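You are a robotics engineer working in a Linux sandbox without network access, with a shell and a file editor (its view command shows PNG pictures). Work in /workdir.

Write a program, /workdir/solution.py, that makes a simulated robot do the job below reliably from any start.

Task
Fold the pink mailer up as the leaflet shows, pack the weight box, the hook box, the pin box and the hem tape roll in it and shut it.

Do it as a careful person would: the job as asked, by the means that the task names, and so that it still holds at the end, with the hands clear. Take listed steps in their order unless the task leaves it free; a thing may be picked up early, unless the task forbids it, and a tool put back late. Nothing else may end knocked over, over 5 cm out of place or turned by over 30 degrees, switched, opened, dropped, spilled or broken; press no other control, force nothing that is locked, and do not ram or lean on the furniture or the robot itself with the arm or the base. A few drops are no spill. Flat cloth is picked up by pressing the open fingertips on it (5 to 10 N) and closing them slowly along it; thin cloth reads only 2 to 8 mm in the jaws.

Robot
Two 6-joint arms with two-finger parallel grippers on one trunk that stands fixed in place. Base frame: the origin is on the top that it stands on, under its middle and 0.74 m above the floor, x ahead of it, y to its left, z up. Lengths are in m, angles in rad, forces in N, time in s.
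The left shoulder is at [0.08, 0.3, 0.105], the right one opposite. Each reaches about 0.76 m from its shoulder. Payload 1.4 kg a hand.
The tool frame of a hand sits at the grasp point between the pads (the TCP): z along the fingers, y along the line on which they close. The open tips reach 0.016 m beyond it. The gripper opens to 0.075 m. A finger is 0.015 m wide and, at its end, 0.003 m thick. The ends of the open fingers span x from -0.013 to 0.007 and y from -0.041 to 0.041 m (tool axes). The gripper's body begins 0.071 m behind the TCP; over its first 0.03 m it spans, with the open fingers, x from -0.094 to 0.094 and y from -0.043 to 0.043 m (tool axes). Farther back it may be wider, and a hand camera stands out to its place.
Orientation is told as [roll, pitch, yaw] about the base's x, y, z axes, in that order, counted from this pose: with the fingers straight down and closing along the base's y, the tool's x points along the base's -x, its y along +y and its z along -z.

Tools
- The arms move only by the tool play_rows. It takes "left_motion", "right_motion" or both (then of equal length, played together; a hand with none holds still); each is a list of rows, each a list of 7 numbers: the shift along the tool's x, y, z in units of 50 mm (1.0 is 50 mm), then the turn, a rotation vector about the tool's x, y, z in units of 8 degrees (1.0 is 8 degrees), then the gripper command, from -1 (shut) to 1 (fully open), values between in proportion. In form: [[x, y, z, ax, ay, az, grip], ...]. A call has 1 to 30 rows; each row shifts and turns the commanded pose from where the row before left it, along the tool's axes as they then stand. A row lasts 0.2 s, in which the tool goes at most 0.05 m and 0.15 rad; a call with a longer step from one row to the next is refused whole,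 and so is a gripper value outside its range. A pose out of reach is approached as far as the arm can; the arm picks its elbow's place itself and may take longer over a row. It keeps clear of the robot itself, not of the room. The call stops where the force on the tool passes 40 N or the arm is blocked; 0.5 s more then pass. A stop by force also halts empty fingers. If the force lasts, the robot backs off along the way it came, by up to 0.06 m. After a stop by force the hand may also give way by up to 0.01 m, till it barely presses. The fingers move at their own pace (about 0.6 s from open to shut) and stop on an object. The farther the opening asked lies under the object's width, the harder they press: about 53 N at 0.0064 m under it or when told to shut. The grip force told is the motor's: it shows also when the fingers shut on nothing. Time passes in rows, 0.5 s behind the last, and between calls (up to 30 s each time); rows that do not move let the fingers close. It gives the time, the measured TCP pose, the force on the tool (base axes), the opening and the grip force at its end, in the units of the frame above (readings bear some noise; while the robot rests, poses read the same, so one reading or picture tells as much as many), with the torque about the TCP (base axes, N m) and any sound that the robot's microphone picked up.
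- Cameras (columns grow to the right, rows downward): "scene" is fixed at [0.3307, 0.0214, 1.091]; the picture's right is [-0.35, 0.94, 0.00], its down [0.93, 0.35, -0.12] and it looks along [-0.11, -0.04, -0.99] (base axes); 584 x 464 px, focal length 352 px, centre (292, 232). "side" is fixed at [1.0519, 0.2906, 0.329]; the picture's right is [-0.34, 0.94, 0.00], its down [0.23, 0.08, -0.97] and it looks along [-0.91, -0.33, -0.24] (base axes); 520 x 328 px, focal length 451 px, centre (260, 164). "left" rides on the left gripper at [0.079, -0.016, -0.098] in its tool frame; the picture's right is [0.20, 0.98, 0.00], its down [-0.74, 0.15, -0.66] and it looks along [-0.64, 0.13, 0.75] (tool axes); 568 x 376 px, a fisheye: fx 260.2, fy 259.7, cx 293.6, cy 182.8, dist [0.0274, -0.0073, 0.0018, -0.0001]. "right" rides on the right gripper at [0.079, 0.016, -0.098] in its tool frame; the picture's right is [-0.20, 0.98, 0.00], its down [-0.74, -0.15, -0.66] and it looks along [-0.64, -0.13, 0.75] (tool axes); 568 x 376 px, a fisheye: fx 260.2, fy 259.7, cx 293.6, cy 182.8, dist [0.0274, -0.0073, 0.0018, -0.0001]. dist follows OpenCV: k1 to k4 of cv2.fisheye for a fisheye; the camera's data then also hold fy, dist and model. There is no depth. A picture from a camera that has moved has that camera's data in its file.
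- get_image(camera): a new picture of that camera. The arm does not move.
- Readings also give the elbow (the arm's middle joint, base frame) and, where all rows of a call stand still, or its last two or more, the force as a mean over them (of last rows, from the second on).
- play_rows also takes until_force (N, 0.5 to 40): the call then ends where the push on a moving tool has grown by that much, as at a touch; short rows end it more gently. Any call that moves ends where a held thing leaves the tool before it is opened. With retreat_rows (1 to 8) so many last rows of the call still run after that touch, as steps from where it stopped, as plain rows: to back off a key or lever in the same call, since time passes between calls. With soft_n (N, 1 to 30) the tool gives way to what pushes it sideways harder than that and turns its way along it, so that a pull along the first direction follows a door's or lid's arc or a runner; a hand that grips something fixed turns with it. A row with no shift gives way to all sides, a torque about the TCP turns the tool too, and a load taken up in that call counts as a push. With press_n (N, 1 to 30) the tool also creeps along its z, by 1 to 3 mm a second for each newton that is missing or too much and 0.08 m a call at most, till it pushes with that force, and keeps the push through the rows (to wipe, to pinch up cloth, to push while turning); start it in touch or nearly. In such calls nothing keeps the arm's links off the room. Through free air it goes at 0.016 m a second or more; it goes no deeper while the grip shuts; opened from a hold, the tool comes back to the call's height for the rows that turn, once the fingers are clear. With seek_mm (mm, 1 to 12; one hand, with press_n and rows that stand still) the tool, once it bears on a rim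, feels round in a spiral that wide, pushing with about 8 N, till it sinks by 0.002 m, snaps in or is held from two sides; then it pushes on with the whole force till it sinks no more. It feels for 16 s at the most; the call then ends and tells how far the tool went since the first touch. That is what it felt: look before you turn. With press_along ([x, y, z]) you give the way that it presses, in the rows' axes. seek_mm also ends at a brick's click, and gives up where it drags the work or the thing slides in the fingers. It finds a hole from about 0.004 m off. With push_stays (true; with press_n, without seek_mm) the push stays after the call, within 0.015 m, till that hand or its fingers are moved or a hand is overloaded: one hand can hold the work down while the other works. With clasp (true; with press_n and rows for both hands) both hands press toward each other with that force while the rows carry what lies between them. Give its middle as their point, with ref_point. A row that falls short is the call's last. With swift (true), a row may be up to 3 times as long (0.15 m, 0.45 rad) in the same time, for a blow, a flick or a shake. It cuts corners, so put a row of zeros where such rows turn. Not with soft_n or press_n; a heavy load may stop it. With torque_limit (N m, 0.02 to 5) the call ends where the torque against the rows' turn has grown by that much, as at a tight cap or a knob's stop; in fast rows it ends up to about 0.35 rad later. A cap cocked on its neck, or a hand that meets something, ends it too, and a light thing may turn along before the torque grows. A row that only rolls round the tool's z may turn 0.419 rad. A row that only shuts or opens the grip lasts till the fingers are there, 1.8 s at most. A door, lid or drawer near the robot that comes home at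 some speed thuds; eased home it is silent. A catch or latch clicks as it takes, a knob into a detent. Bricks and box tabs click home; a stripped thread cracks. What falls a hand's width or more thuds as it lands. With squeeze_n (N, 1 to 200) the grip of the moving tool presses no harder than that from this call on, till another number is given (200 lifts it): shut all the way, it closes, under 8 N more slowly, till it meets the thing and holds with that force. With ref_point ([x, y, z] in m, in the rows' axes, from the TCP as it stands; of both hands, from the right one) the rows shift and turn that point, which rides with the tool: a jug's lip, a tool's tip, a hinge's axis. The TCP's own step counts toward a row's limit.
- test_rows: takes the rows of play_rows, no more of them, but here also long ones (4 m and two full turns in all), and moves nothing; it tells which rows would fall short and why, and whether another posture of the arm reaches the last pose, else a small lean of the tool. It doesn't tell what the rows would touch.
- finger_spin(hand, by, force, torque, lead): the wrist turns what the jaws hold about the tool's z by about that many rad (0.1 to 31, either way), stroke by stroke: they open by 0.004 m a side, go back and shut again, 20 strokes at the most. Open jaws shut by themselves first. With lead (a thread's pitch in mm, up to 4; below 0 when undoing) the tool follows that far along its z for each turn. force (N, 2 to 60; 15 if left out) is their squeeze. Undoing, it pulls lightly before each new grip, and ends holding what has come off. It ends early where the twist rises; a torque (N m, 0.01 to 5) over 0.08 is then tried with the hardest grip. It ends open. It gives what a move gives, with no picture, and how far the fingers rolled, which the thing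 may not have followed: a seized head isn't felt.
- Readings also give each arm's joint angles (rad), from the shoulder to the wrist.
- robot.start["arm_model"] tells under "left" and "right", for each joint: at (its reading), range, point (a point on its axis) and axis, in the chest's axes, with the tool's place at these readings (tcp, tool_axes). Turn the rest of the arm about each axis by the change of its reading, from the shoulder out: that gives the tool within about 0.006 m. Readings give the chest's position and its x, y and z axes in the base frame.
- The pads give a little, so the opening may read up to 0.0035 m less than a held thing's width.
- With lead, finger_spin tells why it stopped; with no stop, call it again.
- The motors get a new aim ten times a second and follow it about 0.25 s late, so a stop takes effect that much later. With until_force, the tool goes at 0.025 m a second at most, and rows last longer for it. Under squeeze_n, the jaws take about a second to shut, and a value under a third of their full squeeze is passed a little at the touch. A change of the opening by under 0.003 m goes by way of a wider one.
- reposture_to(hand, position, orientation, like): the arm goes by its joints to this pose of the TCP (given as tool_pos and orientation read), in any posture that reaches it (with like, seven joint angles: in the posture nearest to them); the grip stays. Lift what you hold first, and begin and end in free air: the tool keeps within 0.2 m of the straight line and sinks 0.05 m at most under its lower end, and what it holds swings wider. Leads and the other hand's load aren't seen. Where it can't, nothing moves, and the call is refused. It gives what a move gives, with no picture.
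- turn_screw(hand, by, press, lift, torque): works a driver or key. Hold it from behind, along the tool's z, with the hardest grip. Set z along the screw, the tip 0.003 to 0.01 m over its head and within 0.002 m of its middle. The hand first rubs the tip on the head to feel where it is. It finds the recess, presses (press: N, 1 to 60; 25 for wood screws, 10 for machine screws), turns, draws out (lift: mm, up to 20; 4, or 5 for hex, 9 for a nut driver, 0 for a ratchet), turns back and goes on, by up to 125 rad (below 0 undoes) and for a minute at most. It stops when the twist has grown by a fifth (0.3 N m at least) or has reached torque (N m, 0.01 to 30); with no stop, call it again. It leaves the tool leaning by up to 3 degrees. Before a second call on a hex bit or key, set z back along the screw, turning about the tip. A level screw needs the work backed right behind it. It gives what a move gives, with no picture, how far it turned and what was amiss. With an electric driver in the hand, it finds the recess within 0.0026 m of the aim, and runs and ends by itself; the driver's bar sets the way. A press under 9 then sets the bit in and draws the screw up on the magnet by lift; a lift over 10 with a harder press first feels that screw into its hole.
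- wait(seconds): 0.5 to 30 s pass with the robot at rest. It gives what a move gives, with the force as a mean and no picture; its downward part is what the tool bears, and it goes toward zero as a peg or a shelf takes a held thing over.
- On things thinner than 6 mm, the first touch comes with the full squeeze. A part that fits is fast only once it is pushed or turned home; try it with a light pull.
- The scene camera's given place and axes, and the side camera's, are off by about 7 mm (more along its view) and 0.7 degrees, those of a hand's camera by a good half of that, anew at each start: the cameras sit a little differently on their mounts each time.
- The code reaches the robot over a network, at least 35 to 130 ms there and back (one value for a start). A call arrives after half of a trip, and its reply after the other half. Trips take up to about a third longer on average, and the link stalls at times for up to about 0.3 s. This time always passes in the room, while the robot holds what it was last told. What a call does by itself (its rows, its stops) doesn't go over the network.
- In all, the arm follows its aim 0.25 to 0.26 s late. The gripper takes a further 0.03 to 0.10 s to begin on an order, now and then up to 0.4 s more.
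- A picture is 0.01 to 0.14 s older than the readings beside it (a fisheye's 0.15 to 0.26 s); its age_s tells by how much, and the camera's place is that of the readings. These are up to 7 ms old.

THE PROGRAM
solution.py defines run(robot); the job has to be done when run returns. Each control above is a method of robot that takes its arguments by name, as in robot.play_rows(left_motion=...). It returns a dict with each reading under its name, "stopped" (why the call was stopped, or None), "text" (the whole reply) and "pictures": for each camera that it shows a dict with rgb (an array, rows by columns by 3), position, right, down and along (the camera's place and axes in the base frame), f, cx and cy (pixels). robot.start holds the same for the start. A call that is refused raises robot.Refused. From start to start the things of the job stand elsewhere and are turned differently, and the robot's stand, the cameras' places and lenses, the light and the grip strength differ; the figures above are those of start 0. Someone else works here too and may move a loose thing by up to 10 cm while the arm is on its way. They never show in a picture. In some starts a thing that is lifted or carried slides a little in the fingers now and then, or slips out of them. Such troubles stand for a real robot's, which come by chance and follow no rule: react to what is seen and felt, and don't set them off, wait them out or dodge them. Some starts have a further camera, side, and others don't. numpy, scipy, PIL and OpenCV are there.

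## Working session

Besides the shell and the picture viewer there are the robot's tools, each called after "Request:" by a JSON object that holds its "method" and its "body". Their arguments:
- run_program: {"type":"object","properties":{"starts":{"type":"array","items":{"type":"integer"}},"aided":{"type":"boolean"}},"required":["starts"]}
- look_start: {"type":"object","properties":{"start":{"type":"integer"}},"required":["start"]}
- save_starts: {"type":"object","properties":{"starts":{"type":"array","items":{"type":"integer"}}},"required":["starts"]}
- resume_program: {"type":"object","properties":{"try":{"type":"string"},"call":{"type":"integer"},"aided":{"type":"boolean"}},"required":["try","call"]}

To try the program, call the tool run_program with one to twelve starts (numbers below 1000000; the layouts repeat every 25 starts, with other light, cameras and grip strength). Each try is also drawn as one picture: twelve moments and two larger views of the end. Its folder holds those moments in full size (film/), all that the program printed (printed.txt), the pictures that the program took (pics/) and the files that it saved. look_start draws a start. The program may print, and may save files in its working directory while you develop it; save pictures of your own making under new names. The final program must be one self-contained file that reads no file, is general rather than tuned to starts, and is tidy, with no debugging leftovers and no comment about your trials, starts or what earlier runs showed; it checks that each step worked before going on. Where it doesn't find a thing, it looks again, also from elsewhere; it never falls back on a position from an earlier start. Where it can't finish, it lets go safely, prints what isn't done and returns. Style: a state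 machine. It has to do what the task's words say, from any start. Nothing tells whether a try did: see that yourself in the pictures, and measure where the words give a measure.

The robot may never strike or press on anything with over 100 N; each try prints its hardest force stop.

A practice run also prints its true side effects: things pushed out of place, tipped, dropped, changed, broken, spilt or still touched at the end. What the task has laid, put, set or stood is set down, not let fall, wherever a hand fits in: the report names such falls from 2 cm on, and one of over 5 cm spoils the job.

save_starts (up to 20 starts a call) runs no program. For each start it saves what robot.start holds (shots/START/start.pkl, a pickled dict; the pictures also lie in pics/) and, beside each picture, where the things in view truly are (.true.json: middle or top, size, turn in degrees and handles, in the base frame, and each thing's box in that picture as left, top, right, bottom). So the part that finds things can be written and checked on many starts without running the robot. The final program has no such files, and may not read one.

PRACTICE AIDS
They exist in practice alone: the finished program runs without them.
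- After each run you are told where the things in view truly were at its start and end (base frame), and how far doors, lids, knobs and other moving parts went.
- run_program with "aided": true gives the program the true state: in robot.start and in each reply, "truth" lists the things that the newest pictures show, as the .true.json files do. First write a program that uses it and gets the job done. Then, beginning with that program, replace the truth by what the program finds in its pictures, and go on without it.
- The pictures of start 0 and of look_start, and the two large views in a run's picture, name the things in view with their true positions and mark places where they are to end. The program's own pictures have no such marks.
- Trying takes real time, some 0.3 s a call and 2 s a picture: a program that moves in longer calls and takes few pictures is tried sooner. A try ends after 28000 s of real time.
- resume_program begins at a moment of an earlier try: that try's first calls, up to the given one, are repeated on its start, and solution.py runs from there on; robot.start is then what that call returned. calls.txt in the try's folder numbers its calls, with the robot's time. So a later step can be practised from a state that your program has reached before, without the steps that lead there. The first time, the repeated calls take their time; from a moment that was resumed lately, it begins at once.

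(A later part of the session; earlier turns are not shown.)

```bash
cd /workdir/src; sed -n 1,350p g_job.py
```

```text
# ---------------------------------------------------------------- the job

WATCH_POSE = {side: Frame(lean(60 * m, 40, -100 * m), (340, -290 * m, 200)) for side, m in MIRROR.items()}
REGRIP = 60.0
DWELL = 8.0


class Job:
    def __init__(self, robot):
        self.rig = Rig(robot)
        self.eyes = Eyes(self.rig)
        self.mailer = self.edge = self.tray = self.hold = None
        self.folding, self.fixed = {}, {}
        self.notions, self.packed, self.locked = {}, [], []
        self.last_held = None
        self.swept, self.placed_for = False, None

    @property
    def shape(self):
        return self.mailer.moved(Frame())

    @property
    def room(self):
        return [(self.edge, vec(-2000, 0, -100), vec(2000, 2000, 0)), self.tray] + FEET

    def angle(self, crease):
        return self.mailer.angles[crease]

    def go(self, side, pose, gap=0.0):
        self.eyes.inform_arm(side)
        self.rig.travel(side, pose, gap, self.room + self.mailer.blocks())

    def park(self, side):
        if np.linalg.norm(self.rig.told[side].pose.p - WATCH_POSE[side].p) > 5:
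            self.go(side, WATCH_POSE[side], self.rig.told[side].gap)

    def withdraw(self, side, distance=40.0):
        told = self.rig.told[side]
        self.rig.move(side, [Aim(told.pose, told.gap), Aim(backed(side, told.pose, distance), told.gap, 20)])

    def stroke(self, stages, alike=False):
        """The way through the stages from where the mailer lies, clear of the other arm as it stands."""
        stroke = Stroke(stages, self.mailer.frame, self.room, self.rig.balls(OTHER[stages[0].side]), alike)
        print('   stroke', stroke.side, round(stroke.cost), stroke.note)
        return stroke

    def refer(self, side, aims, panel='floor'):
        """Look with a hand's camera, and return its aims carried along to where a panel is now seen."""
        before = self.mailer.panel_frames()[panel]
        self.look(side)
        change = self.mailer.panel_frames()[panel] @ before.inverse()
        if max(np.linalg.norm(change(aim.pose.p) - aim.pose.p) for aim in aims) > 30:
            raise Trouble('the mailer has moved')
        return [aim.moved(change) for aim in aims]

    def enter(self, side, aims, panel='floor'):
        """Bring a hand to the first aim of a stroke; returns the aims as the hand's camera corrects them from there."""
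        self.go(side, aims[0].pose, aims[0].gap)
        return self.refer(side, aims, panel)

    def press(self, side, aims):
        """Set the shut fingertips down at the first of some aims and bear on the card; returns the corrected aims."""
        _, *aims = self.enter(side, [Aim(Frame(p=EZ * 21) @ aims[0].pose, 0)] + aims)
        down = Frame(p=-EZ * 8) @ aims[0].pose
        self.rig.move(side, [Aim(down, 0, SLOW), Aim(down, 0, SLOW, aims[0].push[2] * EZ)])
        return aims

    # ---- looking

    def viewpoints(self, side, count=6):
        """Hand poses, as unlike each other as may be, from which the camera sees much of the blank."""
        random, rim = self.rig.random, card_rims(self.mailer)
        axes = ANY_AXES[random.integers(len(ANY_AXES), size=2500)]
        places = random.uniform((140, -200, 80), (400, 200, 180), (len(axes), 3))
        joints, room = solve_joints(side, axes, places)
        joints = joints[room > 0.25]
        things, robot = self.rig.clearance(side, joints, FULL_GAP, self.room, self.rig.balls(OTHER[side]))
        joints = joints[(things > 55) & (robot > 65)]
        showing = np.array([self.eyes.showing(side, tool_frame(side, q), rim) for q in joints])
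        joints = joints[showing > np.percentile(showing, 60)] * vec(2, 1, 1, 1, 1, 0.7)
        chosen = [self.rig.joints(side) * vec(2, 1, 1, 1, 1, 0.7)]
        for _ in range(count):
            chosen.append(joints[np.linalg.norm(joints[:, None] - chosen, axis=2).min(1).argmax()])
        return [tool_frame(side, q / vec(2, 1, 1, 1, 1, 0.7)) for q in sorted(chosen[1:], key=lambda q: q[5])]

    def survey(self):
        """Find the blank, learn from it how the cameras and joints err, and then find the table's edge and the tray."""
        scenes, views = [self.eyes.take('scene')], []
        found = self.eyes.search(scenes[0], Mailer(Frame()), range(0, 360, 8))
        self.mailer = self.eyes.fit(scenes, [found], np.r_[12, 12, 5, [0] * len(CREASES)])
        self.edge = find_edge(scenes, self.mailer.frame)
        self.tray = Frame(), vec(-800, -800, 0), vec(800, 800, 26)
        for side in SIDES:
            for number, pose in enumerate(self.viewpoints(side)):
                self.rig.travel(side, pose, FULL_GAP, self.room, 40)
                self.rig.rest()
                views.append(self.eyes.take(side))
                if side == 'left' and number % 2:
                    scenes.append(self.eyes.take('scene'))
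            self.rig.travel(side, WATCH_POSE[side], FULL_GAP, self.room, 40)
        self.mailer = self.eyes.calibrate(scenes[:1] + views, self.mailer)
        for scene in scenes[1:]:
            scene.place = scenes[0].place
        self.edge = find_edge(scenes, self.mailer.frame)
        self.tray = find_tray(scenes), -np.r_[TRAY_SIZE, 0] / 2, np.r_[TRAY_SIZE, 52] / 2
        for name in NOTIONS:
            self.spot(name, scenes, self.tray[0].p, 150)

    def look(self, *hands, shift=8.0, loose=()):
        """Bring what is known of the mailer up to date, with the scene camera and those of both hands or of one.

        A fold that was under way may have come off wholly, in part or not at all. `loose` creases may have sprung back.
        """
        known, folding, self.folding = self.mailer.folded(self.fixed), self.folding, {}
        guesses = [known.folded({name: share * angle + (1 - share) * known.angles[name] for name, angle in folding.items()})
                   for share in ((1, 0.5, 0) if folding else (1,))]
        doubts = [20 if name in folding or name in loose else 1.2 if name in self.fixed else 5 if abs(known.angles[name]) > 10 else 3
                  for name in CREASES]
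        pictures = [self.eyes.take(camera) for camera in ('scene',) + (hands or SIDES)]
        self.mailer = self.eyes.track(pictures, guesses, np.r_[shift, shift, shift / 2.5, doubts])
        for picture in pictures[1:]:
            self.eyes.inform_arm(picture.camera, self.eyes.stray(picture))

    def inside(self, point):
        """Whether a point lies over the box's floor."""
        return (np.abs(self.mailer.frame.local(point)[:2]) < (HALF_LENGTH, HALF_WIDTH)).all()

    def standing(self, point):
        """The point dropped onto what is under it."""
        on_tray = (np.abs(self.tray[0].local(point)[:2]) < self.tray[2][:2]).all()
        return np.r_[point[:2], TRAY_FLOOR if on_tray else CARD if self.inside(point) else 0]

    def spot(self, name, pictures, near, reach):
        """Note where a thing stands, if the pictures show it within reach of a point."""
        frame = NOTIONS[name].find(pictures, self.standing(near), reach)
        if frame is not None and self.standing(frame.p)[2] != frame.p[2]:
            frame = NOTIONS[name].find(pictures, self.standing(frame.p), 20)
        if frame is not None:
            self.notions[name] = frame
        return frame is not None

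    def hunt(self, name, side):
        """Look for a thing with a hand's camera and with the scene's, from one place after another."""
        tray, box = self.tray[0].p, self.mailer.frame.p
        for place in [self.last_held] * (self.last_held is not None) + [tray, (tray + box) / 2, box]:
            away = place - BASE[side]
            heading, reach = np.degrees(np.arctan2(away[1], away[0])), np.clip(np.linalg.norm(away) - 60, 220, 420)
            self.go(side, Frame(lean(heading, 12, heading + 180), BASE[side] + unit(away) * reach + EZ * 175), FULL_GAP)
            if self.spot(name, [self.eyes.take(side)], place, 170) or self.spot(name, [self.eyes.take('scene')], place, 330):
                return
        raise Trouble(f'the {name} is not to be seen')

    # ---- where to work

    def crowding(self, centres, yaw, headroom=False):
        """How badly the mailer would fit at each centre: clear of the tray and the robot, and safe on the table.

        With `headroom`, a hand needs room over the tray.
        """
        turned, shape = Frame.flat(0, 0, yaw), self.shape
        points = turned(shape.rim_points()) + centres[:, None]
        raised = points[:, points[0, :, 2] > 6]
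        robot = np.minimum(np.linalg.norm(raised[..., :2], axis=-1).min(1) - POST_RADIUS, block_gaps(raised, 0, FEET))
        tray = block_gaps(points * [1, 1, not headroom], 35 * headroom, [self.tray])
        inside = np.min([self.edge.local(centres + turned(point))[:, 1] - least
                         for point, least in ((vec(0, -20, 0), 36), (shape.balance(), 32), (vec(0, HALF_WIDTH, 0), 4))], 0)
        return shortfall(robot, 28, 3) + shortfall(tray, 14, 2.5 + 2 * headroom) + shortfall(inside, 0, 2)

    def station(self, usual, tasks, headroom=False):
        """The place, near the usual one, where the hands have most room; and the strokes of the first task there.

        A task is the worker's stages, whether it takes the same choice in each, and the holder's stages.
        """
        here = self.mailer.frame
        grid = np.mgrid[-100:101:20, -160:161:20, 0:1].reshape(3, -1).T + vec(*usual[:2], 0)
        yaws = usual[2] + np.arange(-60, 61, 15)
        places = np.vstack([[*here.p[:2], usual[2] + wrap(here.yaw - usual[2])]] + [grid + EZ * yaw for yaw in yaws])
        priors = np.hstack([self.crowding(here.p[None], here.yaw, headroom) / 2] + [self.crowding(grid, yaw, headroom) for yaw in yaws])
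        priors[1:] += 8 + (((places[1:] - usual) / vec(35, 45, 15)) ** 2).sum(1)
        hopes, best = priors.copy(), (np.inf,)
        for tried in range(45):
            k = hopes.argmin()
            if best[0] < hopes[k] + 15 * len(tasks):
                break
            frame, strokes = Frame.flat(*places[k]) if k else here, []
            try:
                for stages, alike, holding in tasks:
                    strokes.append(Stroke(stages, frame, self.room, None, alike))
                    if holding and priors[k] + strokes[-1].cost < best[0]:
                        strokes.append(Stroke(holding, frame, self.room, strokes[-1].balls(), True))
                cost = sum(stroke.cost for stroke in strokes)
            except Trouble:
                cost = np.inf
            best = min(best, (priors[k] + cost, frame, strokes), key=lambda choice: choice[0])
            near = np.maximum(0, 1 - np.linalg.norm((places - places[k]) / vec(70, 70, 35), axis=1))
            hopes = np.maximum(hopes, priors + min(cost, 150) * near)
            hopes[k] = np.inf
        if best[0] > 500:
            raise Trouble('there is no room for the hands')
        print('   station', tried, round(best[0]), best[1].p[:2], round(best[1].yaw % 360), [round(s.cost) for s in best[2]])
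        return best[1], *best[2][:2]

    def way_to(self, goal):
        """Places through which the mailer can slide and turn to a goal."""
        start = self.mailer.frame
        if goal is start:
            return [start]
        sweep = (goal.yaw - start.yaw + 120) % 360 - 120
        count = int(max(abs(sweep) / 15, np.linalg.norm(goal.p - start.p) / 40)) + 2
        yaws = start.yaw + np.linspace(0, sweep, count)[1:-1]
        grid = np.mgrid[-140:141:10, -140:141:10, 0:1].reshape(3, -1).T + goal.p
        grid = grid[self.edge.local(grid)[:, 1] > 34]
        costs = [self.crowding(grid, yaw) + ((grid - goal.p) ** 2).sum(1) / 120 ** 2 for yaw in yaws]
        chain, cost = cheapest_chain([start.p[None]] + [grid] * len(yaws) + [goal.p[None]], [np.zeros(1)] + costs + [np.zeros(1)], 1 / 25)
        print('   way', round(cost))
        return [start] + [Frame.flat(*grid[k, :2], yaw) for k, yaw in zip(chain[1:], yaws)] + [goal]

    # ---- holding and carrying

    def take_hold(self, side, grip):
        """Pinch a panel and bring it to the grip's slope."""
        pose = grip.found(self.mailer)
        _, aim = self.enter(side, [Aim(backed(side, pose, 48), 40), Aim(pose, 40, 12)], grip.panel)
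        pose = at_tip(pose.R, aim.pose(TIP))
        self.rig.move(side, [Aim(pose, 40, 12)] + [Aim(pose, gap) for gap in (20, 10, 0, 0)])
        self.hold = (side, grip)
        if 'ear' not in grip.panel:
            self.rig.move(side, [Aim(self.mailer.frame @ grip.pose, 0, 6)])
        if self.rig.gap(side) < 1:
            raise Trouble(f'the fingers missed the {grip.panel}')
        if 'ear' not in grip.panel:
            self.mailer = self.mailer.folded(grip.angles)
        self.look(shift=12)

    def carry(self, frames):
        side = self.hold[0]
        held = self.mailer.frame.inverse() @ self.rig.told[side].pose
        raised = [Aim(Frame(p=EZ * 2) @ frame @ held, 0, 18) for frame in frames]
        self.rig.move(side, raised + [Aim(frames[-1] @ held, 0)])
        self.mailer = self.mailer.moved(frames[-1])

    def let_go(self):
        if self.hold:
            (side, grip), self.hold = self.hold, None
            pose = self.rig.told[side].pose
            self.rig.move(side, [Aim(pose, 0)] + [Aim(pose, 40)] * 3 + [Aim(backed(side, pose, 50), 40, 20)])
            self.look(loose=[grip.panel, 'lid'] if 'tuck' in grip.panel else [grip.panel] * (grip.panel not in self.fixed))

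    def legs(self, grips, frames, last_side, others):
        """Holds and the stretches of the way that they carry, with few changes of grip.

        The last hold may be asked to be a given hand's, and to keep clear of the other arm's postures.
        """
        holds = [(side, grip) for side in SIDES for grip in grips]
        stages = [gripping(side, grips, self.shape) for side in SIDES]
        costs = [np.hstack([stage.rate(frame, self.room)[1] for stage in stages]) for frame in frames]
        ahead = np.hstack([stage.rate(frames[-1], self.room, others)[1] + (0 if last_side in (stage.side, None) else np.inf)
                           for stage in stages])
        choices = []
        for cost in costs[::-1]:
            best = (ahead + cost).argmin()
            changed = REGRIP + ahead[best] + cost[best]
            choices.insert(0, (best, changed < ahead))
            ahead = cost + np.minimum(changed, ahead)
        now, legs = holds.index(self.hold) if self.hold in holds else None, []
        for frame, (best, change) in zip(frames, choices):
            if legs:
                legs[-1][1].append(frame)
            if now is None or change[now]:
                now = best
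            if not legs or legs[-1][0] != holds[now]:
                legs.append((holds[now], [frame]))
        print('   legs', np.round(ahead.min()), [(s, describe(g.pose.R), g.pose(TIP).round().tolist(), len(f)) for (s, g), f in legs])
        return legs

    def bring(self, grips, goal, last_side=None, others=None):
        """Slide and turn the mailer to a goal, and keep hold of it."""
        for hold, stretch in self.legs(grips, self.way_to(goal), last_side, others):
            if hold != self.hold:
                self.let_go()
                self.park(OTHER[hold[0]])
                self.take_hold(*hold)
            if len(stretch) > 1:
                self.park(OTHER[hold[0]])
                self.carry(stretch)
                self.look(shift=15)

    # ---- the folds

    def drag_to_edge(self):
        """Slide the blank till the front wall juts out over the table's edge."""
        here, base = self.edge.local(self.mailer.frame.p), self.edge.local(BASE['right'])
        goal = self.edge(vec(max(here[0], base[0] + 207), HALF_WIDTH + 8, 0))
        for attempt in range(4):
            frame = self.mailer.frame
            shift = frame.local(goal)
            if np.linalg.norm(shift) < 9:
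                return
            points = BALANCE + unit(shift) * 60 + EZ * CARD + np.outer((0, 1), shift)
            push = unit(shift) * 10 * FRICTION - EZ * 7
            first, last = self.press('left', self.stroke([pressing('left', point, self.shape.blocks(), push) for point in points]).aims)
            way, gone = frame.R @ unit(shift), 0.0
            while (goal - self.mailer.frame.p) @ way > 4 and self.mailer.frame.local(first.pose(TIP) + way * gone)[1] > -58:
                stride = min(40, 1.3 * (goal - self.mailer.frame.p) @ way + 3)
                gone += stride
                R = between(first.pose, last.pose, min(1, gone / np.linalg.norm(shift))).R
                self.rig.move('left', [Aim(self.rig.told['left'].pose, 0, push=first.push),
                                       Aim(at_tip(R, first.pose(TIP) + way * gone - EZ * 8), 0, 6, first.push)])
                self.mailer = self.mailer.moved(Frame(p=way * 0.75 * stride) @ self.mailer.frame)
                self.look('right', shift=12)
            self.rig.move('left', [Aim(self.rig.told['left'].pose, 0, push=-EZ * 3)])
            self.withdraw('left', 30)
            self.look()
        raise Trouble('the blank does not slide to the edge')

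    def fold_wall(self, wall):
        """The left hand pins the floor while the right hand pushes the wall over, then presses it down to set it."""
        stages, holding = wall_stages(self.shape, wall)
        self.park('right')
        work = Stroke(stages, self.mailer.frame, self.room)
        hold = Stroke([holding], self.mailer.frame, self.room, work.balls(slice(4, -3)))
        print('   press', round(hold.cost), hold.note)
        self.press('left', hold.aims)
        aims = self.enter('right', self.stroke(stages).aims)
        self.folding = {wall: 70, 'lid': -28} if wall == 'back wall' else {wall: 90, 'left front ear': -35, 'right front ear': -35}
        self.run('right', aims[1:-3])
        self.rig.rest(DWELL)
        self.run('right', aims[-3:])
        self.withdraw('left', 70)
        self.look()

    def raise_front_wall(self):
        self.drag_to_edge()
        self.fold_wall('front wall')

    def raise_back_wall(self):
        stages, holding = wall_stages(self.shape, 'back wall')
        goal, *_ = self.station(vec(215, -75, 230), [(stages, False, [holding])])
        self.bring(FRONT_GRIPS + STEEP_GRIPS, goal)
        self.let_go()
        self.fold_wall('back wall')

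    def fold_ear(self, ear, usual):
        side = ear.split()[0]
        goal, work, _ = self.station(usual, [(ear_stages(self.shape, ear), False, [gripping(OTHER[side], FRONT_GRIPS, self.shape)])])
        self.bring(FRONT_GRIPS, goal, OTHER[side], work.balls())
        aims = self.enter(side, self.stroke(ear_stages(self.shape, ear)).aims, PANELS[ear].parent)
        self.folding = {ear: 86}
```

```bash
cd /workdir/src; sed -n 351,700p g_job.py
```

```text
        self.run(side, aims[1:-2])
        self.rig.rest(2)
        self.run(side, aims[-2:])
        self.look(loose=[PANELS[ear].parent])

    def hold_for_flap(self, side, usual):
        """Hold the box by its far end where a side flap can be rolled in.

        Returns what gives the holder's aim as it rolls the box, leans the back wall to lift its ear over the flap,
        and stands that wall straight.
        """
        holder = OTHER[side]
        first = holder not in self.locked
        grips = EAR_GRIPS[holder] if first else END_GRIPS[holder]
        straight = self.shape.folded({'back wall': 91})
        holds = [finding(holder, grips, state, -EZ * PIN) for state in (straight, straight.moved(rolled(side, 10)))]
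        goal, work, hold = self.station(usual, [(flap_stages(self.shape.folded(grips[0].angles), side, first), False, holds)])
        if first and goal is not self.mailer.frame:
            self.bring(FRONT_GRIPS, goal)
            goal = self.mailer.frame
        self.bring([grips[hold.chain[0]]] if first else grips, goal, holder, work.balls())
        mailer, panel = self.mailer, self.hold[1].panel
        held = mailer.panel_frames()[panel].inverse() @ self.rig.told[holder].pose

        def holding(roll, back):
            pose = mailer.folded({'back wall': back}).moved(mailer.frame @ rolled(side, roll)).panel_frames()[panel] @ held
            return Aim(pose, 0, STEADY, -EZ * (PIN if back > 90 else 4 if back < 80 else back - 87))

        return holding

    def fold_flap(self, side, usual):
        """Roll a side flap in, going on from as far as it has come."""
        holder, holding = OTHER[side], self.hold_for_flap(side, usual)
        outer, top, inner = (self.angle(part) for part in flap_parts(side))
        begin = len(FLAP_STAGES) - 1 if outer > 70 and top + inner > 150 else HALF_ROLLED if outer > 30 else 0
        stops = FLAP_STAGES[begin:]
        aims = self.stroke(flap_stages(self.shape, side, holder not in self.locked)[begin:]).aims
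        self.rig.move(holder, [holding(0, 91)])
        self.mailer = self.mailer.folded({'back wall': stops[0][1] if holder not in self.locked else self.angle('back wall')})
        if begin:
            aims.insert(0, Aim(backed(side, aims[0].pose, 85), aims[0].gap))
        aims = self.enter(side, aims)[bool(begin):]
        clicks, self.folding = self.rig.clicks, dict.fromkeys(flap_parts(side), 90)
        for (roll, back, *_), aim in zip(stops, aims):
            hold = holding(roll, back)
            self.together({side: aim, holder: hold})
        for attempt in range(2):
            self.lock_flap(side, aims[-1].pose)
            if self.rig.clicks > clicks:
                self.locked.append(side)
                self.fixed.update({**dict.fromkeys(end_parts(side), 89.6), 'front wall': 86.5, 'back wall': 88.5})
                self.folding = {}
                break
            self.run(side, [Aim(backed(side, aims[-1].pose, 75), aims[-1].gap)] + [Aim(aims[-1].pose, aims[-1].gap)] * (not attempt))
        self.look(shift=12)

    def lock_flap(self, side, pose):
        """With the fingers astride a rolled wall, squeeze its tabs over their slots, ease off till they drop in,
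        and press the wall's top home."""
        self.rig.move(side, [Aim(pose, gap, SLOW, -EZ) for gap in (28, 23, 18, 14, 10, 6, 6, 6)], loose=True)
        astride = self.rig.pose(side)
        for squeeze in (6, 3):
            self.rig.move(side, [Aim(astride, 0, SLOW, -EZ * force) for force in (0, 0, 5, 5, 0, 5, 0)], loose=True, squeeze_n=squeeze)
        self.rig.move(side, [Aim(astride, gap, SLOW) for gap in (14, 24, 24)], loose=True, squeeze_n=200)
        top = Frame(p=EZ * (WALL_HEIGHT + 2 - astride(TIP)[2]) - END[side] * 0.5 * self.mailer.frame.R[:, 0]) @ astride
        self.rig.move(side, [Aim(Frame(p=EZ * 16) @ top, gap) for gap in (24, 5, 5, 5)] + [Aim(top, 5, SLOW)]
                      + [Aim(Frame(p=-EZ * 5) @ top, 5, SLOW, -EZ * force) for force in (6, 12, 12, 12)], loose=True)
        self.withdraw(side, 30)

    def together(self, aims):
        self.rig.play(self.rig.paired_rows(aims), True)

    def run(self, side, aims):
        self.rig.move(side, aims)

    # ---- packing

    def choose_grip(self, name, side):
        """A hand pose in the thing's own frame that suits both picking it up and setting it into the box."""
        notion, others = NOTIONS[name], self.rig.balls(OTHER[side])
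        grips = notion.grips()
        loose = [NOTIONS[other].block(place) for other, place in self.notions.items() if other != name]
        bare = [block for block in self.room if block is not self.tray]
        placing = sum(stage.rate(self.mailer.frame, self.room, others)[1] for stage in placing_stages(side, notion, self.shape))
        turns = [Frame.flat(0, 0, yaw) for yaw in range(0, 360, 20 if notion.round else 180)]
        picking = [hand_stage(side, [self.notions[name] @ turned @ grip for grip in grips], loose + self.mailer.blocks(), notion.wide)
                   .rate(Frame(), bare, others)[1] for turned in turns]
        costs = np.array(picking) + placing + [(grip.R[2, 0] * 4) ** 2 for grip in grips]
        if costs.min() > 400:
            raise Trouble(f'the {name} is out of reach')
        turned, grip = np.unravel_index(costs.argmin(), costs.shape)
        print('   grip', name, costs.min().round(), describe(self.notions[name].R @ turns[turned].R @ grips[grip].R))
        return turns[turned], grips[grip]

    def approach(self, name, side):
        """Bring the open hand over a thing, going after it if it has moved; returns the grip and the pose for it."""
        for _ in range(4):
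            if name not in self.notions:
                self.hunt(name, side)
            if self.inside(self.notions[name].p):
                return None, None
            turned, grip = self.choose_grip(name, side)
            expected = self.notions.pop(name) @ turned
            self.go(side, backed(side, expected @ grip, 60), NOTIONS[name].wide)
            if self.spot(name, [self.eyes.take(side)], expected.p, 120):
                off = expected.inverse() @ self.notions[name]
                swing = 0 if NOTIONS[name].round else wrap(2 * off.yaw) / 2
                print('   seen', off.p, round(swing), round(NOTIONS[name].score, 2))
                if np.linalg.norm(off.p) < 15 and abs(swing) < 15:
                    return grip, expected @ Frame(about(EZ, swing), off.p) @ grip
        raise Trouble(f'the hand does not get over the {name}')

    def pick_up(self, name, side, pose):
        notion = NOTIONS[name]
        shut = notion.width - 10
        self.rig.move(side, [Aim(backed(side, pose, 30), notion.wide), Aim(pose, notion.wide, 8)] + [Aim(pose, shut)] * 4)
        self.last_held = self.notions.pop(name).p
        if abs(self.rig.gap(side) - notion.width) > 5:
            raise Trouble(f'the fingers missed the {name}')
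        return shut

    def bring_over_box(self, name, side, pose, grip, shut):
        """Carry what the hand holds, low and slowly, to above its place; if the way is barred, set it down again."""
        notion, lifted = NOTIONS[name], reachable(side, pose.R, pose(TIP) + EZ * 36)
        blocks = self.mailer.blocks() + [NOTIONS[other].block(place) for other, place in self.notions.items()]
        try:
            stages = carrying_stages(side, lifted, self.mailer.frame @ notion.way_in()[0] @ grip, grip.local(notion.outline()), shut, blocks)
            way = Stroke(stages, Frame(), self.room, self.rig.balls(OTHER[side]))
            print('   carry', round(way.cost), [round(aim.pose(TIP)[2]) for aim in way.aims])
            self.rig.move(side, [Aim(aim.pose, shut, 15) for aim in way.aims])
        except Slipped:
            self.last_held = self.rig.pose(side)(TIP) * [1, 1, 0]
            raise
        except Trouble:
            self.go(side, lifted, shut)
            self.run(side, [Aim(pose, shut, SLOW)])
            raise

    def pack(self, name, side='left'):
        notion = NOTIONS[name]
        self.let_go()
        self.park(OTHER[side])
        grip, pose = self.approach(name, side)
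        if grip is not None:
            shut = self.pick_up(name, side, pose)
            self.bring_over_box(name, side, pose, grip, shut)
            self.last_held = self.mailer.frame(notion.place)
            self.look(side)
            above, down = [self.mailer.frame @ place @ grip for place in notion.way_in()]
            self.run(side, [Aim(above, shut), Aim(Frame(p=EZ * 10) @ down, shut, 12), Aim(down, shut, SLOW)])
            if abs(self.rig.gap(side) - notion.width) > 5:
                raise Slipped(f'the {name} has left the fingers')
            self.rig.move(side, [Aim(down, notion.width + 6)] * 3 + [Aim(above, notion.width + 6, 14)])
        self.packed.append(name)
        self.last_held = None

    def make_room(self, side='left'):
        self.run(side, self.enter(side, self.stroke(sweep_stages(side, self.shape), True).aims))
        self.swept = True
        self.look()

    # ---- shutting

    def move_box(self, usual, tasks, headroom=False):
        """Slide the folded box to where the tasks can be done, unless they can where it stands."""
        goal, *_ = self.station(usual, tasks, headroom)
        if goal is not self.mailer.frame:
            side = self.hold[0] if self.hold else 'left'
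            self.bring(END_GRIPS[side], goal)
        self.let_go()

    def move_to_pack(self):
        tasks = [(placing_stages('left', notion, self.shape), True, None) for notion in NOTIONS.values()]
        self.move_box(vec(265, -20, 280), tasks + [(sweep_stages('left', self.shape), True, None)], True)
        self.placed_for = 'packing'

    def move_to_finish(self):
        winged = self.shape.folded(dict.fromkeys(WINGS, 88))
        tasks = [(tuck_stages(winged, 'right'), True, None), (shut_stages(winged.folded(CREASED), 'right'), True, None)]
        tasks += [(self.tuck_holding(side), True, None) for side in SIDES]
        self.move_box(vec(285, 0, 275), tasks)
        self.placed_for = 'shutting'

    def tuck_holding(self, side):
        return [finding(side, TUCK_GRIPS[side], self.shape), gripping(side, TUCK_GRIPS[side], self.shape)]

    def fold_wing(self, side):
        holder = OTHER[side]
        self.let_go()
        self.park(side)
        shape = self.shape.folded(TUCK_GRIPS[holder][0].angles)
        work = Stroke(wing_stages(shape, side), self.mailer.frame, self.room)
        hold = Stroke(self.tuck_holding(holder), self.mailer.frame, self.room, work.balls(), True)
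        print('   hold', round(hold.cost), hold.note)
        self.take_hold(holder, TUCK_GRIPS[holder][hold.chain[0]])
        self.rig.move(holder, [Aim(self.rig.told[holder].pose, 0, push=-EZ * 7)])
        self.look()
        held, push = self.rig.pose(holder), self.rig.push_for(holder, self.rig.lag(holder)) - EZ * 7
        wing = f'{side} lid wing'
        angles = wing_angles(self.angle(wing))
        _, *aims = self.enter(side, self.stroke(wing_stages(self.shape, side)).aims, 'lid')
        for number, angle in enumerate(angles):
            aim, self.folding = aims.pop(0), {wing: angle}
            self.rig.follow([{side: aim, holder: Aim(held, 0, push=push - aim.push / 2)}], holder, 4)
            if number % 2 and number < len(angles) - 1:
                aims = self.refer(side, aims, 'lid')
        self.rig.rest(4)
        for aim in aims:
            self.together({side: aim, holder: Aim(held, 0, push=push)})
        self.mailer, self.folding = self.mailer.folded({wing: 0}), {wing: 88}
        self.look()

    def crease_tuck(self, side):
        self.let_go()
        self.park(OTHER[side])
        aims = self.stroke(tuck_stages(self.shape, side), True).aims
        first = self.shape.folded(dict(zip(('lid', 'tuck flap'), TUCK_STOPS[0]))).moved(self.mailer.frame)
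        shift = (self.mailer.panel_frames()['tuck flap'] @ first.panel_frames()['tuck flap'].inverse())(aims[0].pose(TIP))
        pose = at_tip(aims[0].pose.R, shift)
        before = self.mailer.frame
        _, pinch = self.enter(side, [Aim(backed(side, pose, 48), 40), Aim(pose, 40, 12)], 'tuck flap')
        pose, aims = at_tip(pose.R, pinch.pose(TIP)), [aim.moved(self.mailer.frame @ before.inverse()) for aim in aims]
        self.rig.move(side, [Aim(pose, 40, 12)] + [Aim(pose, gap) for gap in (20, 10, 0, 0)])
        if self.rig.gap(side) < 1:
            raise Trouble('the fingers missed the tuck flap')
        self.folding = dict(CREASED)
        self.run(side, [Aim(aim.pose, 0, 8, aim.push) for aim in aims[:-1]])
        last = aims[-2].pose
        self.rig.move(side, [Aim(last, 0)] + [Aim(last, 36)] * 3 + aims[-1:])
        self.look(shift=12)

    def shut(self, side):
        """One hand leads the tuck flap in and presses the lid home; the other keeps the box from sliding away."""
        holder, count = OTHER[side], len(TUCKING) + len(HOMING)
        work = self.stroke(shut_stages(self.shape, side), True)
        before = self.mailer.frame
        aims = self.enter(side, work.aims)
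        self.run(side, aims[1:-count])
        self.mailer = self.mailer.folded(dict(zip(('lid', 'tuck flap'), LOWERING[-1])))
        self.look(loose=('lid', 'tuck flap'))
        aims = [aim.moved(self.mailer.frame @ before.inverse()) for aim in work.aims]
        hold = Stroke(backstop_stages(self.shape, holder), self.mailer.frame, self.room, work.balls(slice(-count - 1, None)))
        print('   backstop', round(hold.cost), hold.note)
        near, behind = self.enter(holder, hold.aims)
        self.run(holder, [Aim(behind.pose, 0, 6)])
        self.folding = {'lid': 91, 'tuck flap': 88}
        stages = [{side: Aim(aim.pose, aim.gap, 5, aim.push), holder: Aim(behind.pose, 0, 5, -aim.push * [0.7, 0.7, 0])}
                  for aim in aims[-count:]]
        self.rig.follow(stages[:-2])
        for stage in stages[-2:]:
            self.together(stage)
        self.rig.rest(DWELL)
        self.together({side: Aim(Frame(p=EZ * 30) @ aims[-1].pose, aims[-1].gap), holder: near})
        self.look()

    def clear_hands(self):
        """Let go of whatever is held, draw both hands back and bring them to where they watch."""
        self.hold = None
        for side in SIDES:
            told = self.rig.told[side]
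            if np.linalg.norm(told.pose.p - WATCH_POSE[side].p) > 40:
                self.rig.move(side, [Aim(told.pose, told.gap)] + [Aim(told.pose, min(FULL_GAP, self.rig.gap(side) + 24))] * 3,
                              loose=True, squeeze_n=200)
                self.withdraw(side, 50)
        self.look(shift=20, loose=('front wall', 'back wall', 'lid'))
        for side in SIDES:
            self.park(side)


# ---------------------------------------------------------------- the state machine

class State:
    """A step of the job: how to do it, how to tell that it is done, and the earlier steps that must still hold."""

    def __init__(self, name, act, done, needs=()):
        self.name, self.act, self.done, self.needs = name, act, done, needs
        self.tries = 0


def states_of(job):
    def folded(crease, least):
        return lambda: job.angle(crease) >= least

    def ear(side, wall, usual):
        name = f'{side} {wall} ear'
        return State(f'fold in the {name}', lambda: job.fold_ear(name, usual), lambda: side in job.locked or job.angle(name) >= 62)

    def flap(side, usual):
        return State(f'roll in the {side} wall', lambda: job.fold_flap(side, usual), lambda: side in job.locked,
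                     [f'fold in the {end} {wall} ear' for end in SIDES for wall in ('front', 'back')])

    def packing(name):
        return State(f'pack the {name}', lambda: job.pack(name), lambda: name in job.packed)

    def wing(side):
        return State(f'fold the {side} lid wing', lambda: job.fold_wing(side), folded(f'{side} lid wing', 70))

    return [
        State('survey the table', job.survey, lambda: bool(job.notions)),
        State('fold up the front wall', job.raise_front_wall, folded('front wall', 72)),
        State('fold up the back wall', job.raise_back_wall, folded('back wall', 52)),
        ear('right', 'front', vec(240, -55, 275)), ear('right', 'back', vec(230, -55, 270)),
        ear('left', 'front', vec(250, -75, 270)), ear('left', 'back', vec(250, -75, 270)),
        flap('left', vec(250, -85, 270)), flap('right', vec(230, 10, 285)),
        State('set the box near the tray', job.move_to_pack, lambda: job.placed_for is not None),
        packing('weight box'), packing('hook box'),
        State('push the first two boxes back', job.make_room, lambda: job.swept),
        packing('pin box'), packing('hem tape roll'),
        State('set the box between the arms', job.move_to_finish, lambda: job.placed_for == 'shutting'),
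        wing('right'), wing('left'),
        State('fold the tuck flap', lambda: job.crease_tuck('right'), folded('tuck flap', 35)),
        State('shut the lid', lambda: job.shut('right'), lambda: job.angle('lid') >= 84 and job.angle('tuck flap') >= 78),
    ]


def work_through(job, states, most_tries=3):
    """Go from state to state; returns those that are not done."""
    numbers, number = {state.name: number for number, state in enumerate(states)}, 0
    while number < len(states):
        state = states[number]
        lapsed = [numbers[name] for name in state.needs if not states[numbers[name]].done()]
        if state.done():
            number += 1
        elif lapsed:
            number = min(lapsed)
        elif state.tries == most_tries:
            break
        else:
            state.tries += 1
            print(state.name)
            try:
                state.act()
            except Trouble as trouble:
                print(f'  {trouble}')
                job.clear_hands()
                job.look()
    return states[number:]
```

```bash
cd /workdir/src; cat dev_rig.py dev_job.py fake.py fk.sh mk.sh x4.py x5.py /tmp/dbg.py /tmp/sub.py
```

```text
import pickle, builtins, time, base64, zlib, traceback
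_out = open('out.txt', 'w')
def print(*a, **k):
    builtins.print(*a, **k, file=_out, flush=True)
np.set_printoptions(precision=1, suppress=True, linewidth=200)
LOG = []; LOOKS = []; STATE = None
SHORT = {n: ''.join(w[0] for w in n.split()) if n != 'lid' else 'lid' for n in CREASES}
def plain(o):
    """Objects as builtins, so that they pickle anywhere."""
    if isinstance(o,(Frame,Mailer,Aim)): return ('@',type(o).__name__,plain(o.__dict__))
    if isinstance(o,Grip): return ('@','Grip',all_grips().index(o))
    if isinstance(o,np.ndarray): return ('@','a',o.tolist())
    if isinstance(o,np.generic): return o.item()
    if isinstance(o,dict): return {k:plain(v) for k,v in o.items()}
    if isinstance(o,(list,tuple)): return type(o)(plain(v) for v in o)
    return o
def unplain(o):
    if isinstance(o,tuple) and o[:1]==('@',):
        if o[1]=='a': return np.array(o[2])
        if o[1]=='Grip': return all_grips()[o[2]]
        x=object.__new__(globals()[o[1]]); x.__dict__.update(unplain(o[2])); return x
    if isinstance(o,dict): return {k:unplain(v) for k,v in o.items()}
    if isinstance(o,(list,tuple)): return type(o)(unplain(v) for v in o)
    return o
def all_grips(): return FRONT_GRIPS+STEEP_GRIPS+sum(EAR_GRIPS.values(),[])+sum(END_GRIPS.values(),[])+sum(TUCK_GRIPS.values(),[])
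class Spy:
    """Wraps the robot: logs every call and keeps the newest truth."""
    def __init__(self, robot):
        self.robot, self.start, self.Refused = robot, robot.start, robot.Refused
        self.job = None; self.n = 0; self.angles = dict.fromkeys(CREASES, 0.0); self.things = {}; self.fresh = set(); self.last = robot.start; self.G=Frame(); self.number=0
        if STATE: self.__dict__.update(unplain(STATE['spy'])); self.start={**STATE['last'],**robot.start,'pictures':{c:dict(d,rgb=np.zeros(d['shape'])) for c,d in STATE['lens'].items()}}; self.last=self.start
        self.take(robot.start); LOG.append(dict(n=self.n, name='start', r=self.start))
    def take(self, r):
        for t in r.get('truth') or []:
            self.things[t['name']] = t
            if t['name'].startswith('pink') and 'now' in t: self.angles[t['name'][12:]] = t['now']; self.fresh.add(t['name'][12:])
    def __getattr__(self, name):
        def call(**kw):
            r = getattr(self.robot, name)(**kw); self.n += 1
            if 'left_tool_pos' in r: self.last = r; self.fresh = set()
            self.take(r); slim={k:v for k,v in r.items() if k not in('truth','text')}
            if name=='get_image': slim['pictures']={c:dict(d,rgb=cv2.imencode('.png',np.asarray(d['rgb']),[cv2.IMWRITE_PNG_COMPRESSION,1])[1].tobytes()) for c,d in r['pictures'].items()}
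            LOG.append(dict(n=self.n, name=name, kw=kw, r=slim, last={k:v for k,v in self.last.items() if k not in('truth','text','pictures')}, angles=dict(self.angles), fresh=set(self.fresh), state=self.state()))
            odd = [k + ': ' + str(r[k])[:150] for k in r if not (k.startswith(('left_', 'right_', 'chest')) or 'joints allow' in k or k in ('text', 't', 'truth', 'pictures', 'stopped', 'stops so far', 'arm_model', 'taken'))]
            if r.get('stopped') or odd: print('   !', self.n, r.get('stopped'), odd)
            return r
        return call
    def state(self):
        j=self.job; pick=lambda o,*skip:plain({k:v for k,v in o.__dict__.items() if k not in skip and not callable(v) or isinstance(v,Frame)})
        return dict(job=pick(j,'rig','eyes'),rig=pick(j.rig,'robot','reply','random'),eyes=pick(j.eyes,'rig','lenses'),
            spy=plain(dict(n=self.n,G=self.G,number=self.number,angles=self.angles,things={k:v for k,v in self.things.items() if k in ('pink mailer','notions order tray') or k in NOTIONS})))
    def mailer(self):
        t = self.things['pink mailer']
        return Mailer(self.G@Frame.flat(t['centre'][0] * 1e3, t['centre'][1] * 1e3, t['yaw']), self.angles)
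    def tell(self, tag='', only=None):
        t = self.things.get('pink mailer')
        if t: print(f'  [{self.n} t={self.last["t"]:.0f}] {tag}', [round(v * 1e3) for v in t['centre'][:2]], t['yaw'], 'tilt', t['tilt'], ' '.join(f'{SHORT[k]}={v:.0f}' for k, v in self.angles.items() if abs(v) > 1.5 and k in self.fresh and (only is None or k in only)))
def run(robot):
    spy = Spy(robot)
    try:
        main(spy)
    except Exception:
        print(traceback.format_exc()[-900:])
    finally:
        pickle.dump(LOG, open('log.pkl', 'wb')); pickle.dump(LOOKS, open('looks.pkl', 'wb'))
def dev_job(spy,truthful=True,slow=False):
    job=spy.job=Job(spy); rig,eyes=job.rig,job.eyes; fake=isinstance(spy.robot,globals().get('Fake',int))
    if STATE:
        for o,k in ((job,'job'),(rig,'rig'),(eyes,'eyes')): o.__dict__.update(unplain(STATE[k]))
    shown=dict(spy.angles); real_track=getattr(eyes,'track',None); real_calibrate=eyes.calibrate; real_spot=job.spot
    true=lambda n:spy.G@Frame(about(EZ,spy.things[n]['yaw']),vec(*spy.things[n]['centre'][:2],spy.things[n].get('foot_top_z',[0])[0])*1e3)
    def track(pictures,expected,doubt,*a,**k):
        if fake: return expected[0]
        if 'pink mailer' not in spy.things: return real_track(pictures,expected,doubt,*a,**k)
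        truth=spy.mailer(); got=real_track(pictures,expected,doubt,*a,**k)
        LOOKS.append(plain(dict(n=spy.n,cameras=[p.camera for p in pictures],expected=expected,doubt=doubt,truth=truth,fresh=sorted(spy.fresh),got=got,number=spy.number,a=a,k=k)))
        changed=[n for n in spy.fresh if abs(spy.angles[n]-shown[n])>4]; shown.update({n:spy.angles[n] for n in changed})
        if truthful:
            if changed or slow: spy.tell('',None if slow else changed)
            return Mailer(truth.frame,{**expected[0].angles,**{n:truth.angles[n] for n in spy.fresh}})
        d=truth.frame.inverse()@got.frame; bad={SHORT[n]:round(got.angles[n]-truth.angles[n]) for n in spy.fresh if abs(got.angles[n]-truth.angles[n])>8}
        off=np.linalg.norm(d.p)>4.5 or abs(d.yaw)>2
        if changed or bad or off or slow: spy.tell((f'OFF {d.p[:2]} {d.yaw:.1f} ' if off else '')+(str(bad) if bad else ''),None if slow else changed)
        return got
    eyes.track=track
    if fake: eyes.stray=lambda p:np.zeros(3)
    def calibrate(pictures,blank):
        if not fake: blank=real_calibrate(pictures,blank)
        if 'pink mailer' in spy.things:
            if fake: return spy.mailer()
            d=spy.mailer().frame; spy.G=blank.frame@d.inverse(); print('   gauge',blank.frame.p[:2]-d.p[:2],round(spy.G.yaw,1),'edges',min(n for n,_ in eyes.note[:-2]),max(e or 9 for _,e in eyes.note[:-2]),*[np.degrees(rig.bias[c]).round().astype(int).tolist() for c in SIDES])
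        return blank
    eyes.calibrate=calibrate
    def spot(name,pictures,near,reach):
        if fake: job.notions[name]=true(name); NOTIONS[name].score=1; return True
        found=real_spot(name,pictures,near,reach)
        if name in spy.things:
            d=true(name).inverse()@job.notions[name] if found else None
            if not found or np.linalg.norm(d.p[:2])>4 or spy.things[name]['tilt']>3: print('    spot',spy.n,name,pictures[0].camera,found and d.p[:2],round(NOTIONS[name].score,2),'tilt',spy.things[name]['tilt'],job.mailer.frame.local(true(name).p).round())
        return found
    job.spot=spot
    if fake:
        globals()['find_tray']=lambda pictures:Frame.flat(*true('notions order tray').p[:2],spy.things['notions order tray']['yaw'])
        spy.robot.job=job
        def follow(stages,*a,**k):
            for aims in stages: rig.play(rig.paired_rows(aims))
        rig.follow=follow
    R=lambda:job.mailer.frame.R.T
    def run(side,aims):
        for k,a in enumerate(aims):
            rig.move(side,[a]); spy.tell(f'{k} err {R()@(rig.pose(side)(TIP)-a.pose(TIP))} load {R()@rig.load(side)} |{np.linalg.norm(a.push):.1f}|')
    def together(aims):
        rig.play(rig.paired_rows(aims),True); side=next(iter(aims)); a=aims[side]
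        spy.tell(f'err {R()@(rig.pose(side)(TIP)-a.pose(TIP))} load {R()@rig.load(side)} ff {R()@a.push} gap {a.gap:.0f}/{rig.gap(side):.1f}')
    rig.watch=lambda lags,extra: slow and spy.tell(' '.join(f'{s[0]} lag {R()@l} x {R()@extra[s]} ff {R()@(rig.told[s].push-extra[s])}' for s,l in lags.items()))
    if slow and not fake: job.together=together; job.run=run
    return job
def dev_states(spy,job,until=None,tries=3):
    states=states_of(job)
    for k,s in enumerate(states):
        def act(k=k,a=s.act,s=s):
            spy.number=k; print('   @',k,spy.n,round(spy.last['t']))
            if type(spy.robot).__name__=='Fake' and s.tries==1: spy.robot.keep(spy)
            try: a()
            except Trouble as e: print('   in',[x.name for x in traceback.extract_tb(e.__traceback__)][2:]); raise
        s.act=act
        if k<spy.number and not any(s.name in t.needs for t in states[spy.number:]): s.done=lambda:True
    left=work_through(job,states[:until],tries); print('LEFT',[s.name for s in left][:1])
    if 'pink mailer' in spy.things and not type(spy.robot).__name__=='Fake':
        F=spy.mailer().frame; spy.fresh=set(CREASES); spy.tell('END'); print('    ',[(n[:4],F.local(spy.G(np.array(t['centre'])*1e3)).round().astype(int).tolist(),t['tilt']) for n,t in spy.things.items() if n in NOTIONS])
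"""Kinematic stand-in for the robot, to dry-run solution.py offline."""
import pickle,sys,numpy as np
exec(open('/workdir/solution.py').read())
import sys; _out=sys.stdout; LOG=type('N',(),{'append':lambda *a:None})()
class Fake:
    class Refused(Exception): pass
    def __init__(self,start):
        self.start=start; self.r=dict(start); rig=Rig(self); self.T={s:rig.read(s) for s in SIDES}; self.r['stopped']=None
    def put(self,s,T,gap):
        q,room=solve_joints(s,T.R,T.p); q=q[0]; m=MIRROR[s]
        if room[0]<-2e-2: print('   FAKE: out of reach',s,np.round(q,2).tolist())
        self.T[s]=T; self.r[s+'_tool_pos']=list(T.p/1e3); self.r[s+'_orientation']=list(Rotation.from_matrix(T.R@DOWN).as_euler('xyz'))
        self.r[s+'_joint angles']=[m*q[0],q[1],0,q[2],q[3],m*q[4]+np.pi/2,m*q[5]]; self.r[s+'_finger_gap']=self.squeeze(s,gap)/1e3
    def squeeze(self,s,gap):
        self.r['heard']='click' if abs(gap-5)<1e-3 else None
        if not self.r['heard']: del self.r['heard']
        return next((n.width-1 for n in NOTIONS.values() if abs(gap-n.width+10)<1e-3),max(gap,2.5))
    def play_rows(self,left_motion=None,right_motion=None,**kw):
        n=len(left_motion or right_motion); worst=1e9; low=1e9
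        for k in range(n):
            for s,m in (('left',left_motion),('right',right_motion)):
                if m:
                    r=np.array(m[k]); assert np.linalg.norm(r[:3])<=1 and np.linalg.norm(r[3:6])*np.radians(8)<=.15
                    self.put(s,self.T[s]@Frame(turn(r[3:6]*np.radians(8)),r[:3]*50),(r[6]+1)*37.5)
            rig=Rig.__new__(Rig); rig.reply=self.r; rig.bias=self.job.rig.bias; b={s:arm_balls(s,rig.joints(s),rig.gap(s)) for s in SIDES}
            g=[robot_gaps(b['left'])[0],robot_gaps(b['right'])[0],robot_gaps(b['left'],b['right'])[0]+.01]
            if min(g)<worst: worst=min(g); who=['left','right','both'][np.argmin(g)],k,n,[rig.read(s).p.round().tolist() for s in SIDES]
            low=min(low,*[block_gaps(b[s][:,FINGER_COUNT:HAND_COUNT],RADII[FINGER_COUNT:HAND_COUNT],self.job.room[:2])[0] for s in SIDES])
        if worst<14 or low<6: print('   FAKE: robot gap %.0f, table gap %.0f'%(worst,low),who,[x.name for x in __import__('traceback').extract_stack()][5:-4])
        self.r['t']+=n*.2+.6; self.r=dict(self.r); return self.r
    def keep(self,spy):
        if self.name.isdigit(): pickle.dump((spy.state(),{k:v for k,v in self.r.items() if k not in('pictures','truth')}),open(f'/tmp/fk_{self.name}@{spy.number}.pkl','wb'))
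    def wait(self,seconds): self.r['t']+=seconds; return self.r
    def get_image(self,camera): return dict(pictures={camera:self.start['pictures'].get(camera)})
def load_start(arg):
    import json,glob
    global STATE
    if '@' in arg:
        STATE,r=pickle.load(open(f'/tmp/fk_{arg}.pkl','rb')); s=load_start(arg.split('@')[0]); s.pop('truth'); STATE.update(last={},lens={c:dict(d,shape=d['rgb'].shape) for c,d in s['pictures'].items()}); return {**s,**r}
    if ':' in arg:
        d,n=arg.split(':'); L=pickle.load(open(glob.glob(f'/workdir/runs/{d}*/log.pkl')[0],'rb')); e=[e for e in L if e['n']==int(n)][0]
        r={**L[0]['r'],**e['last']}; r.pop('truth',0); STATE={**e['state'],'last':{},'lens':{c:dict(d,shape=np.shape(d['rgb'])) for c,d in r['pictures'].items()}}; return r
    s=pickle.load(open(f'/workdir/shots/{arg}/start.pkl','rb')); s['truth']=sum([json.load(open(f))['things'] for f in glob.glob(f'/workdir/shots/{arg}/pics/*.true.json')],[]); return s
if __name__=='__main__':
    for a in sys.argv[1:]:
        f=Fake(load_start(a)); t=time.time(); f.name=a
        try: main(Spy(f))
        except Trouble as e: print('TROUBLE',e,[x.name for x in __import__('traceback').extract_tb(e.__traceback__)][2:])
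        print(a,'robot time',round(f.r['t']),'cpu',round(time.time()-t,1))
#!/bin/bash
# dry-run several starts, two at a time; show only what is odd
cd /workdir/src; printf '%s\n' "$@" | OMP_NUM_THREADS=1 xargs -P2 -I{} sh -c 'python3 fake.py {} > /tmp/fake_{}.txt 2>&1'
for n in "$@"; do awk '/^[a-z]/{s=$0} /FAKE|^  [a-z]|Error|line [0-9]|LEFT|robot time/{print "  " s ": " $0} /^   (station|stroke|hold|press|grip|backstop|way)/{c=($1=="station"||$1=="stroke")?$3:($1=="grip")?$(NF-2):$2; if (c>70) print "  " s ":" substr($0,1,60)}' /tmp/fake_$n.txt | sed -E 's/ +/ /g' | cut -c1-150; done
#!/bin/bash
# mk.sh xN.py [RUN CALL]
cd /workdir/src; cat [a-z]_*.py dev_rig.py dev_job.py $1 > ../solution.py
[ -n "$2" ] && python3 - $2 $3 >> ../solution.py <<'EOP'
import sys,pickle,glob,numpy as np
L=pickle.load(open(glob.glob(f'../runs/{sys.argv[1]}*/log.pkl')[0],'rb')); e=[e for e in L if e['n']==int(sys.argv[2])][0]
lens={c:{**{k:np.asarray(v).tolist() for k,v in d.items() if k!='rgb'},'shape':list(np.shape(d['rgb']))} for c,d in L[0]['r']['pictures'].items()}
print('STATE =',repr({**e['state'],'lens':lens,'last':{k:np.asarray(v).tolist() for k,v in e['last'].items() if k!='arm_model'}}))
EOP
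python3 -m py_compile ../solution.py
def main(spy):
    job=dev_job(spy,False); dev_states(spy,job,tries=2); job.clear_hands()
def main(spy):
    job=dev_job(spy); dev_states(spy,job,until=2,tries=1); job.clear_hands(); job.look()
import sys; A=sys.argv[1:]; sys.argv=sys.argv[:1]; __name__='x'; exec(open('fake.py').read())
f=Fake(load_start(A[0])); f.name='x'; spy=Spy(f); job=dev_job(spy); rig=job.rig
def why(side,q,gap,blocks):
    b=arm_balls(side,q,gap); g=[(round(float(block_gaps(b[:,MOVING],RADII[MOVING],[k])[0])),n) for n,k in zip(['table','tray','footL','footR']+list(PANELS),blocks)]
    print(np.degrees(q).round(),sorted(g)[:3],'self',robot_gaps(b).round(),'other',robot_gaps(b,rig.balls(OTHER[side])).round(),'reach',wrist_reach(q).round())
old=rig.route
def route(side,a,b,gap,blocks,margin=18.):
    try: return old(side,a,b,gap,blocks,margin)
    except Trouble: why(side,a,gap,blocks); why(side,b,gap,blocks); raise SystemExit
rig.route=route
exec(A[1])
def sub(f,a,b,n=1):
    s=open(f).read(); assert s.count(a)>=1,(f,a); s=s.replace(a,b) if n==0 else s.replace(a,b,n); open(f,'w').write(s)
```

```bash
cd /workdir; ls runs | tail -8; grep -n -i "refus\|itself\|other arm" runs/066*/out.txt | cut -c1-400; cat src/lg.py src/tl.py src/o.sh; grep -l -i "other arm\|each other\|itself" runs/*/out.txt | head -30
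```

```text
064_start6
064_start8
065_start11
066_start0
066_start11
066_start4
066_start6
066_start8
runs/066_start4/out.txt:27:   ! 119 None ['right hand out of reach, approached as far as the arm can: row 24 (row 24: the arm would meet the other arm; short by 0.011 m and 0.017 rad)']
"""lg.py RUN first last : print logged calls"""
import sys,pickle,glob,numpy as np
for f in ('a_geometry','b_arm','c_mailer'): exec(open(f+'.py').read())
np.set_printoptions(precision=1,suppress=True,linewidth=200)
L=pickle.load(open(glob.glob(f'../runs/{sys.argv[1]}*/log.pkl')[0],'rb'))
for e in L:
    if int(sys.argv[2])<=e['n']<=int(sys.argv[3]) and 'kw' in e:
        r=e['last']; m=[t for t in e['r'].get('truth',[]) if t['name']=='pink mailer']
        print(e['n'],e['name'],{k:len(v) if isinstance(v,list) else v for k,v in e['kw'].items()},*[f"{s[0]} {np.array(r[s+'_tool_pos'])*1e3} F{np.array(r[s+'_wrist_force'])} g{r[s+'_finger_gap']*1e3:.1f}" for s in SIDES],m and (m[0]['centre'],m[0]['yaw']))
"""tl.py RUN_START a b [creases]: per call, true angles and the fingertips in the mailer's frame."""
exec(open('/workdir/src/lib.py').read())
exec(open('/workdir/src/dev_rig.py').read().split("class Spy")[0].replace("_out = open('out.txt', 'w')","_out=sys.stdout"))
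def load(run): return pickle.load(open(glob.glob(f'/workdir/runs/{run.replace("_","_start")}/log.pkl')[0],'rb'))
def state_of(e):
    st=unplain(e['state']); rig=Rig.__new__(Rig); rig.__dict__.update(st['rig']); rig.reply=e['last']; t=st['spy']['things']['pink mailer']
    return st,rig,Mailer(st['spy']['G']@Frame.flat(t['centre'][0]*1e3,t['centre'][1]*1e3,t['yaw']),e['angles']),t
if __name__=='__main__':
    L=load(sys.argv[1]); a,b=map(int,sys.argv[2:4]); names=sys.argv[4].split(','); sides=[s for s in SIDES if s[0] in (sys.argv[5:] or ['lr'])[0]]
    I=lambda v:' '.join('%d'%round(x) for x in v)
    for e in L:
        if a<=e['n']<=b and e['name'] not in('get_image','start'):
            st,rig,m,t=state_of(e); F=m.frame
            print(e['n'],I([*F.p[:2],F.yaw]),'t%d'%t['tilt'] if t['tilt'] else '',' '.join(f"{SHORT[n]}={e['angles'][n]:.0f}"+'?'*(n not in e['fresh']) for n in CREASES if SHORT[n] in names),
              *[f"| {s[0]} {I(F.local(rig.pose(s)(TIP)))} ({I(F.R.T@rig.lag(s))}) F {I(F.R.T@rig.load(s))} g{rig.gap(s):.0f}" for s in sides],e['r'].get('heard','') , 'STOP'*bool(e['r'].get('stopped')))
#!/bin/bash
# print out.txt of the newest n runs, compactly
for d in $(ls -d /workdir/runs/* | sort -V | tail -${1:-1}); do echo $d; cat $d/out.txt | sed -E 's/ +/ /g; s/\[ /[/g; s/ \]/]/g; s/ t=[0-9]+\]/]/; s/ tilt 0//; s/([0-9])\.[0-9]?([] ])/\1\2/g' | cut -c1-${2:-230}; done
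runs/014_start4/out.txt
runs/015_start4/out.txt
runs/041_start0/out.txt
runs/058_start4/out.txt
runs/066_start4/out.txt
```

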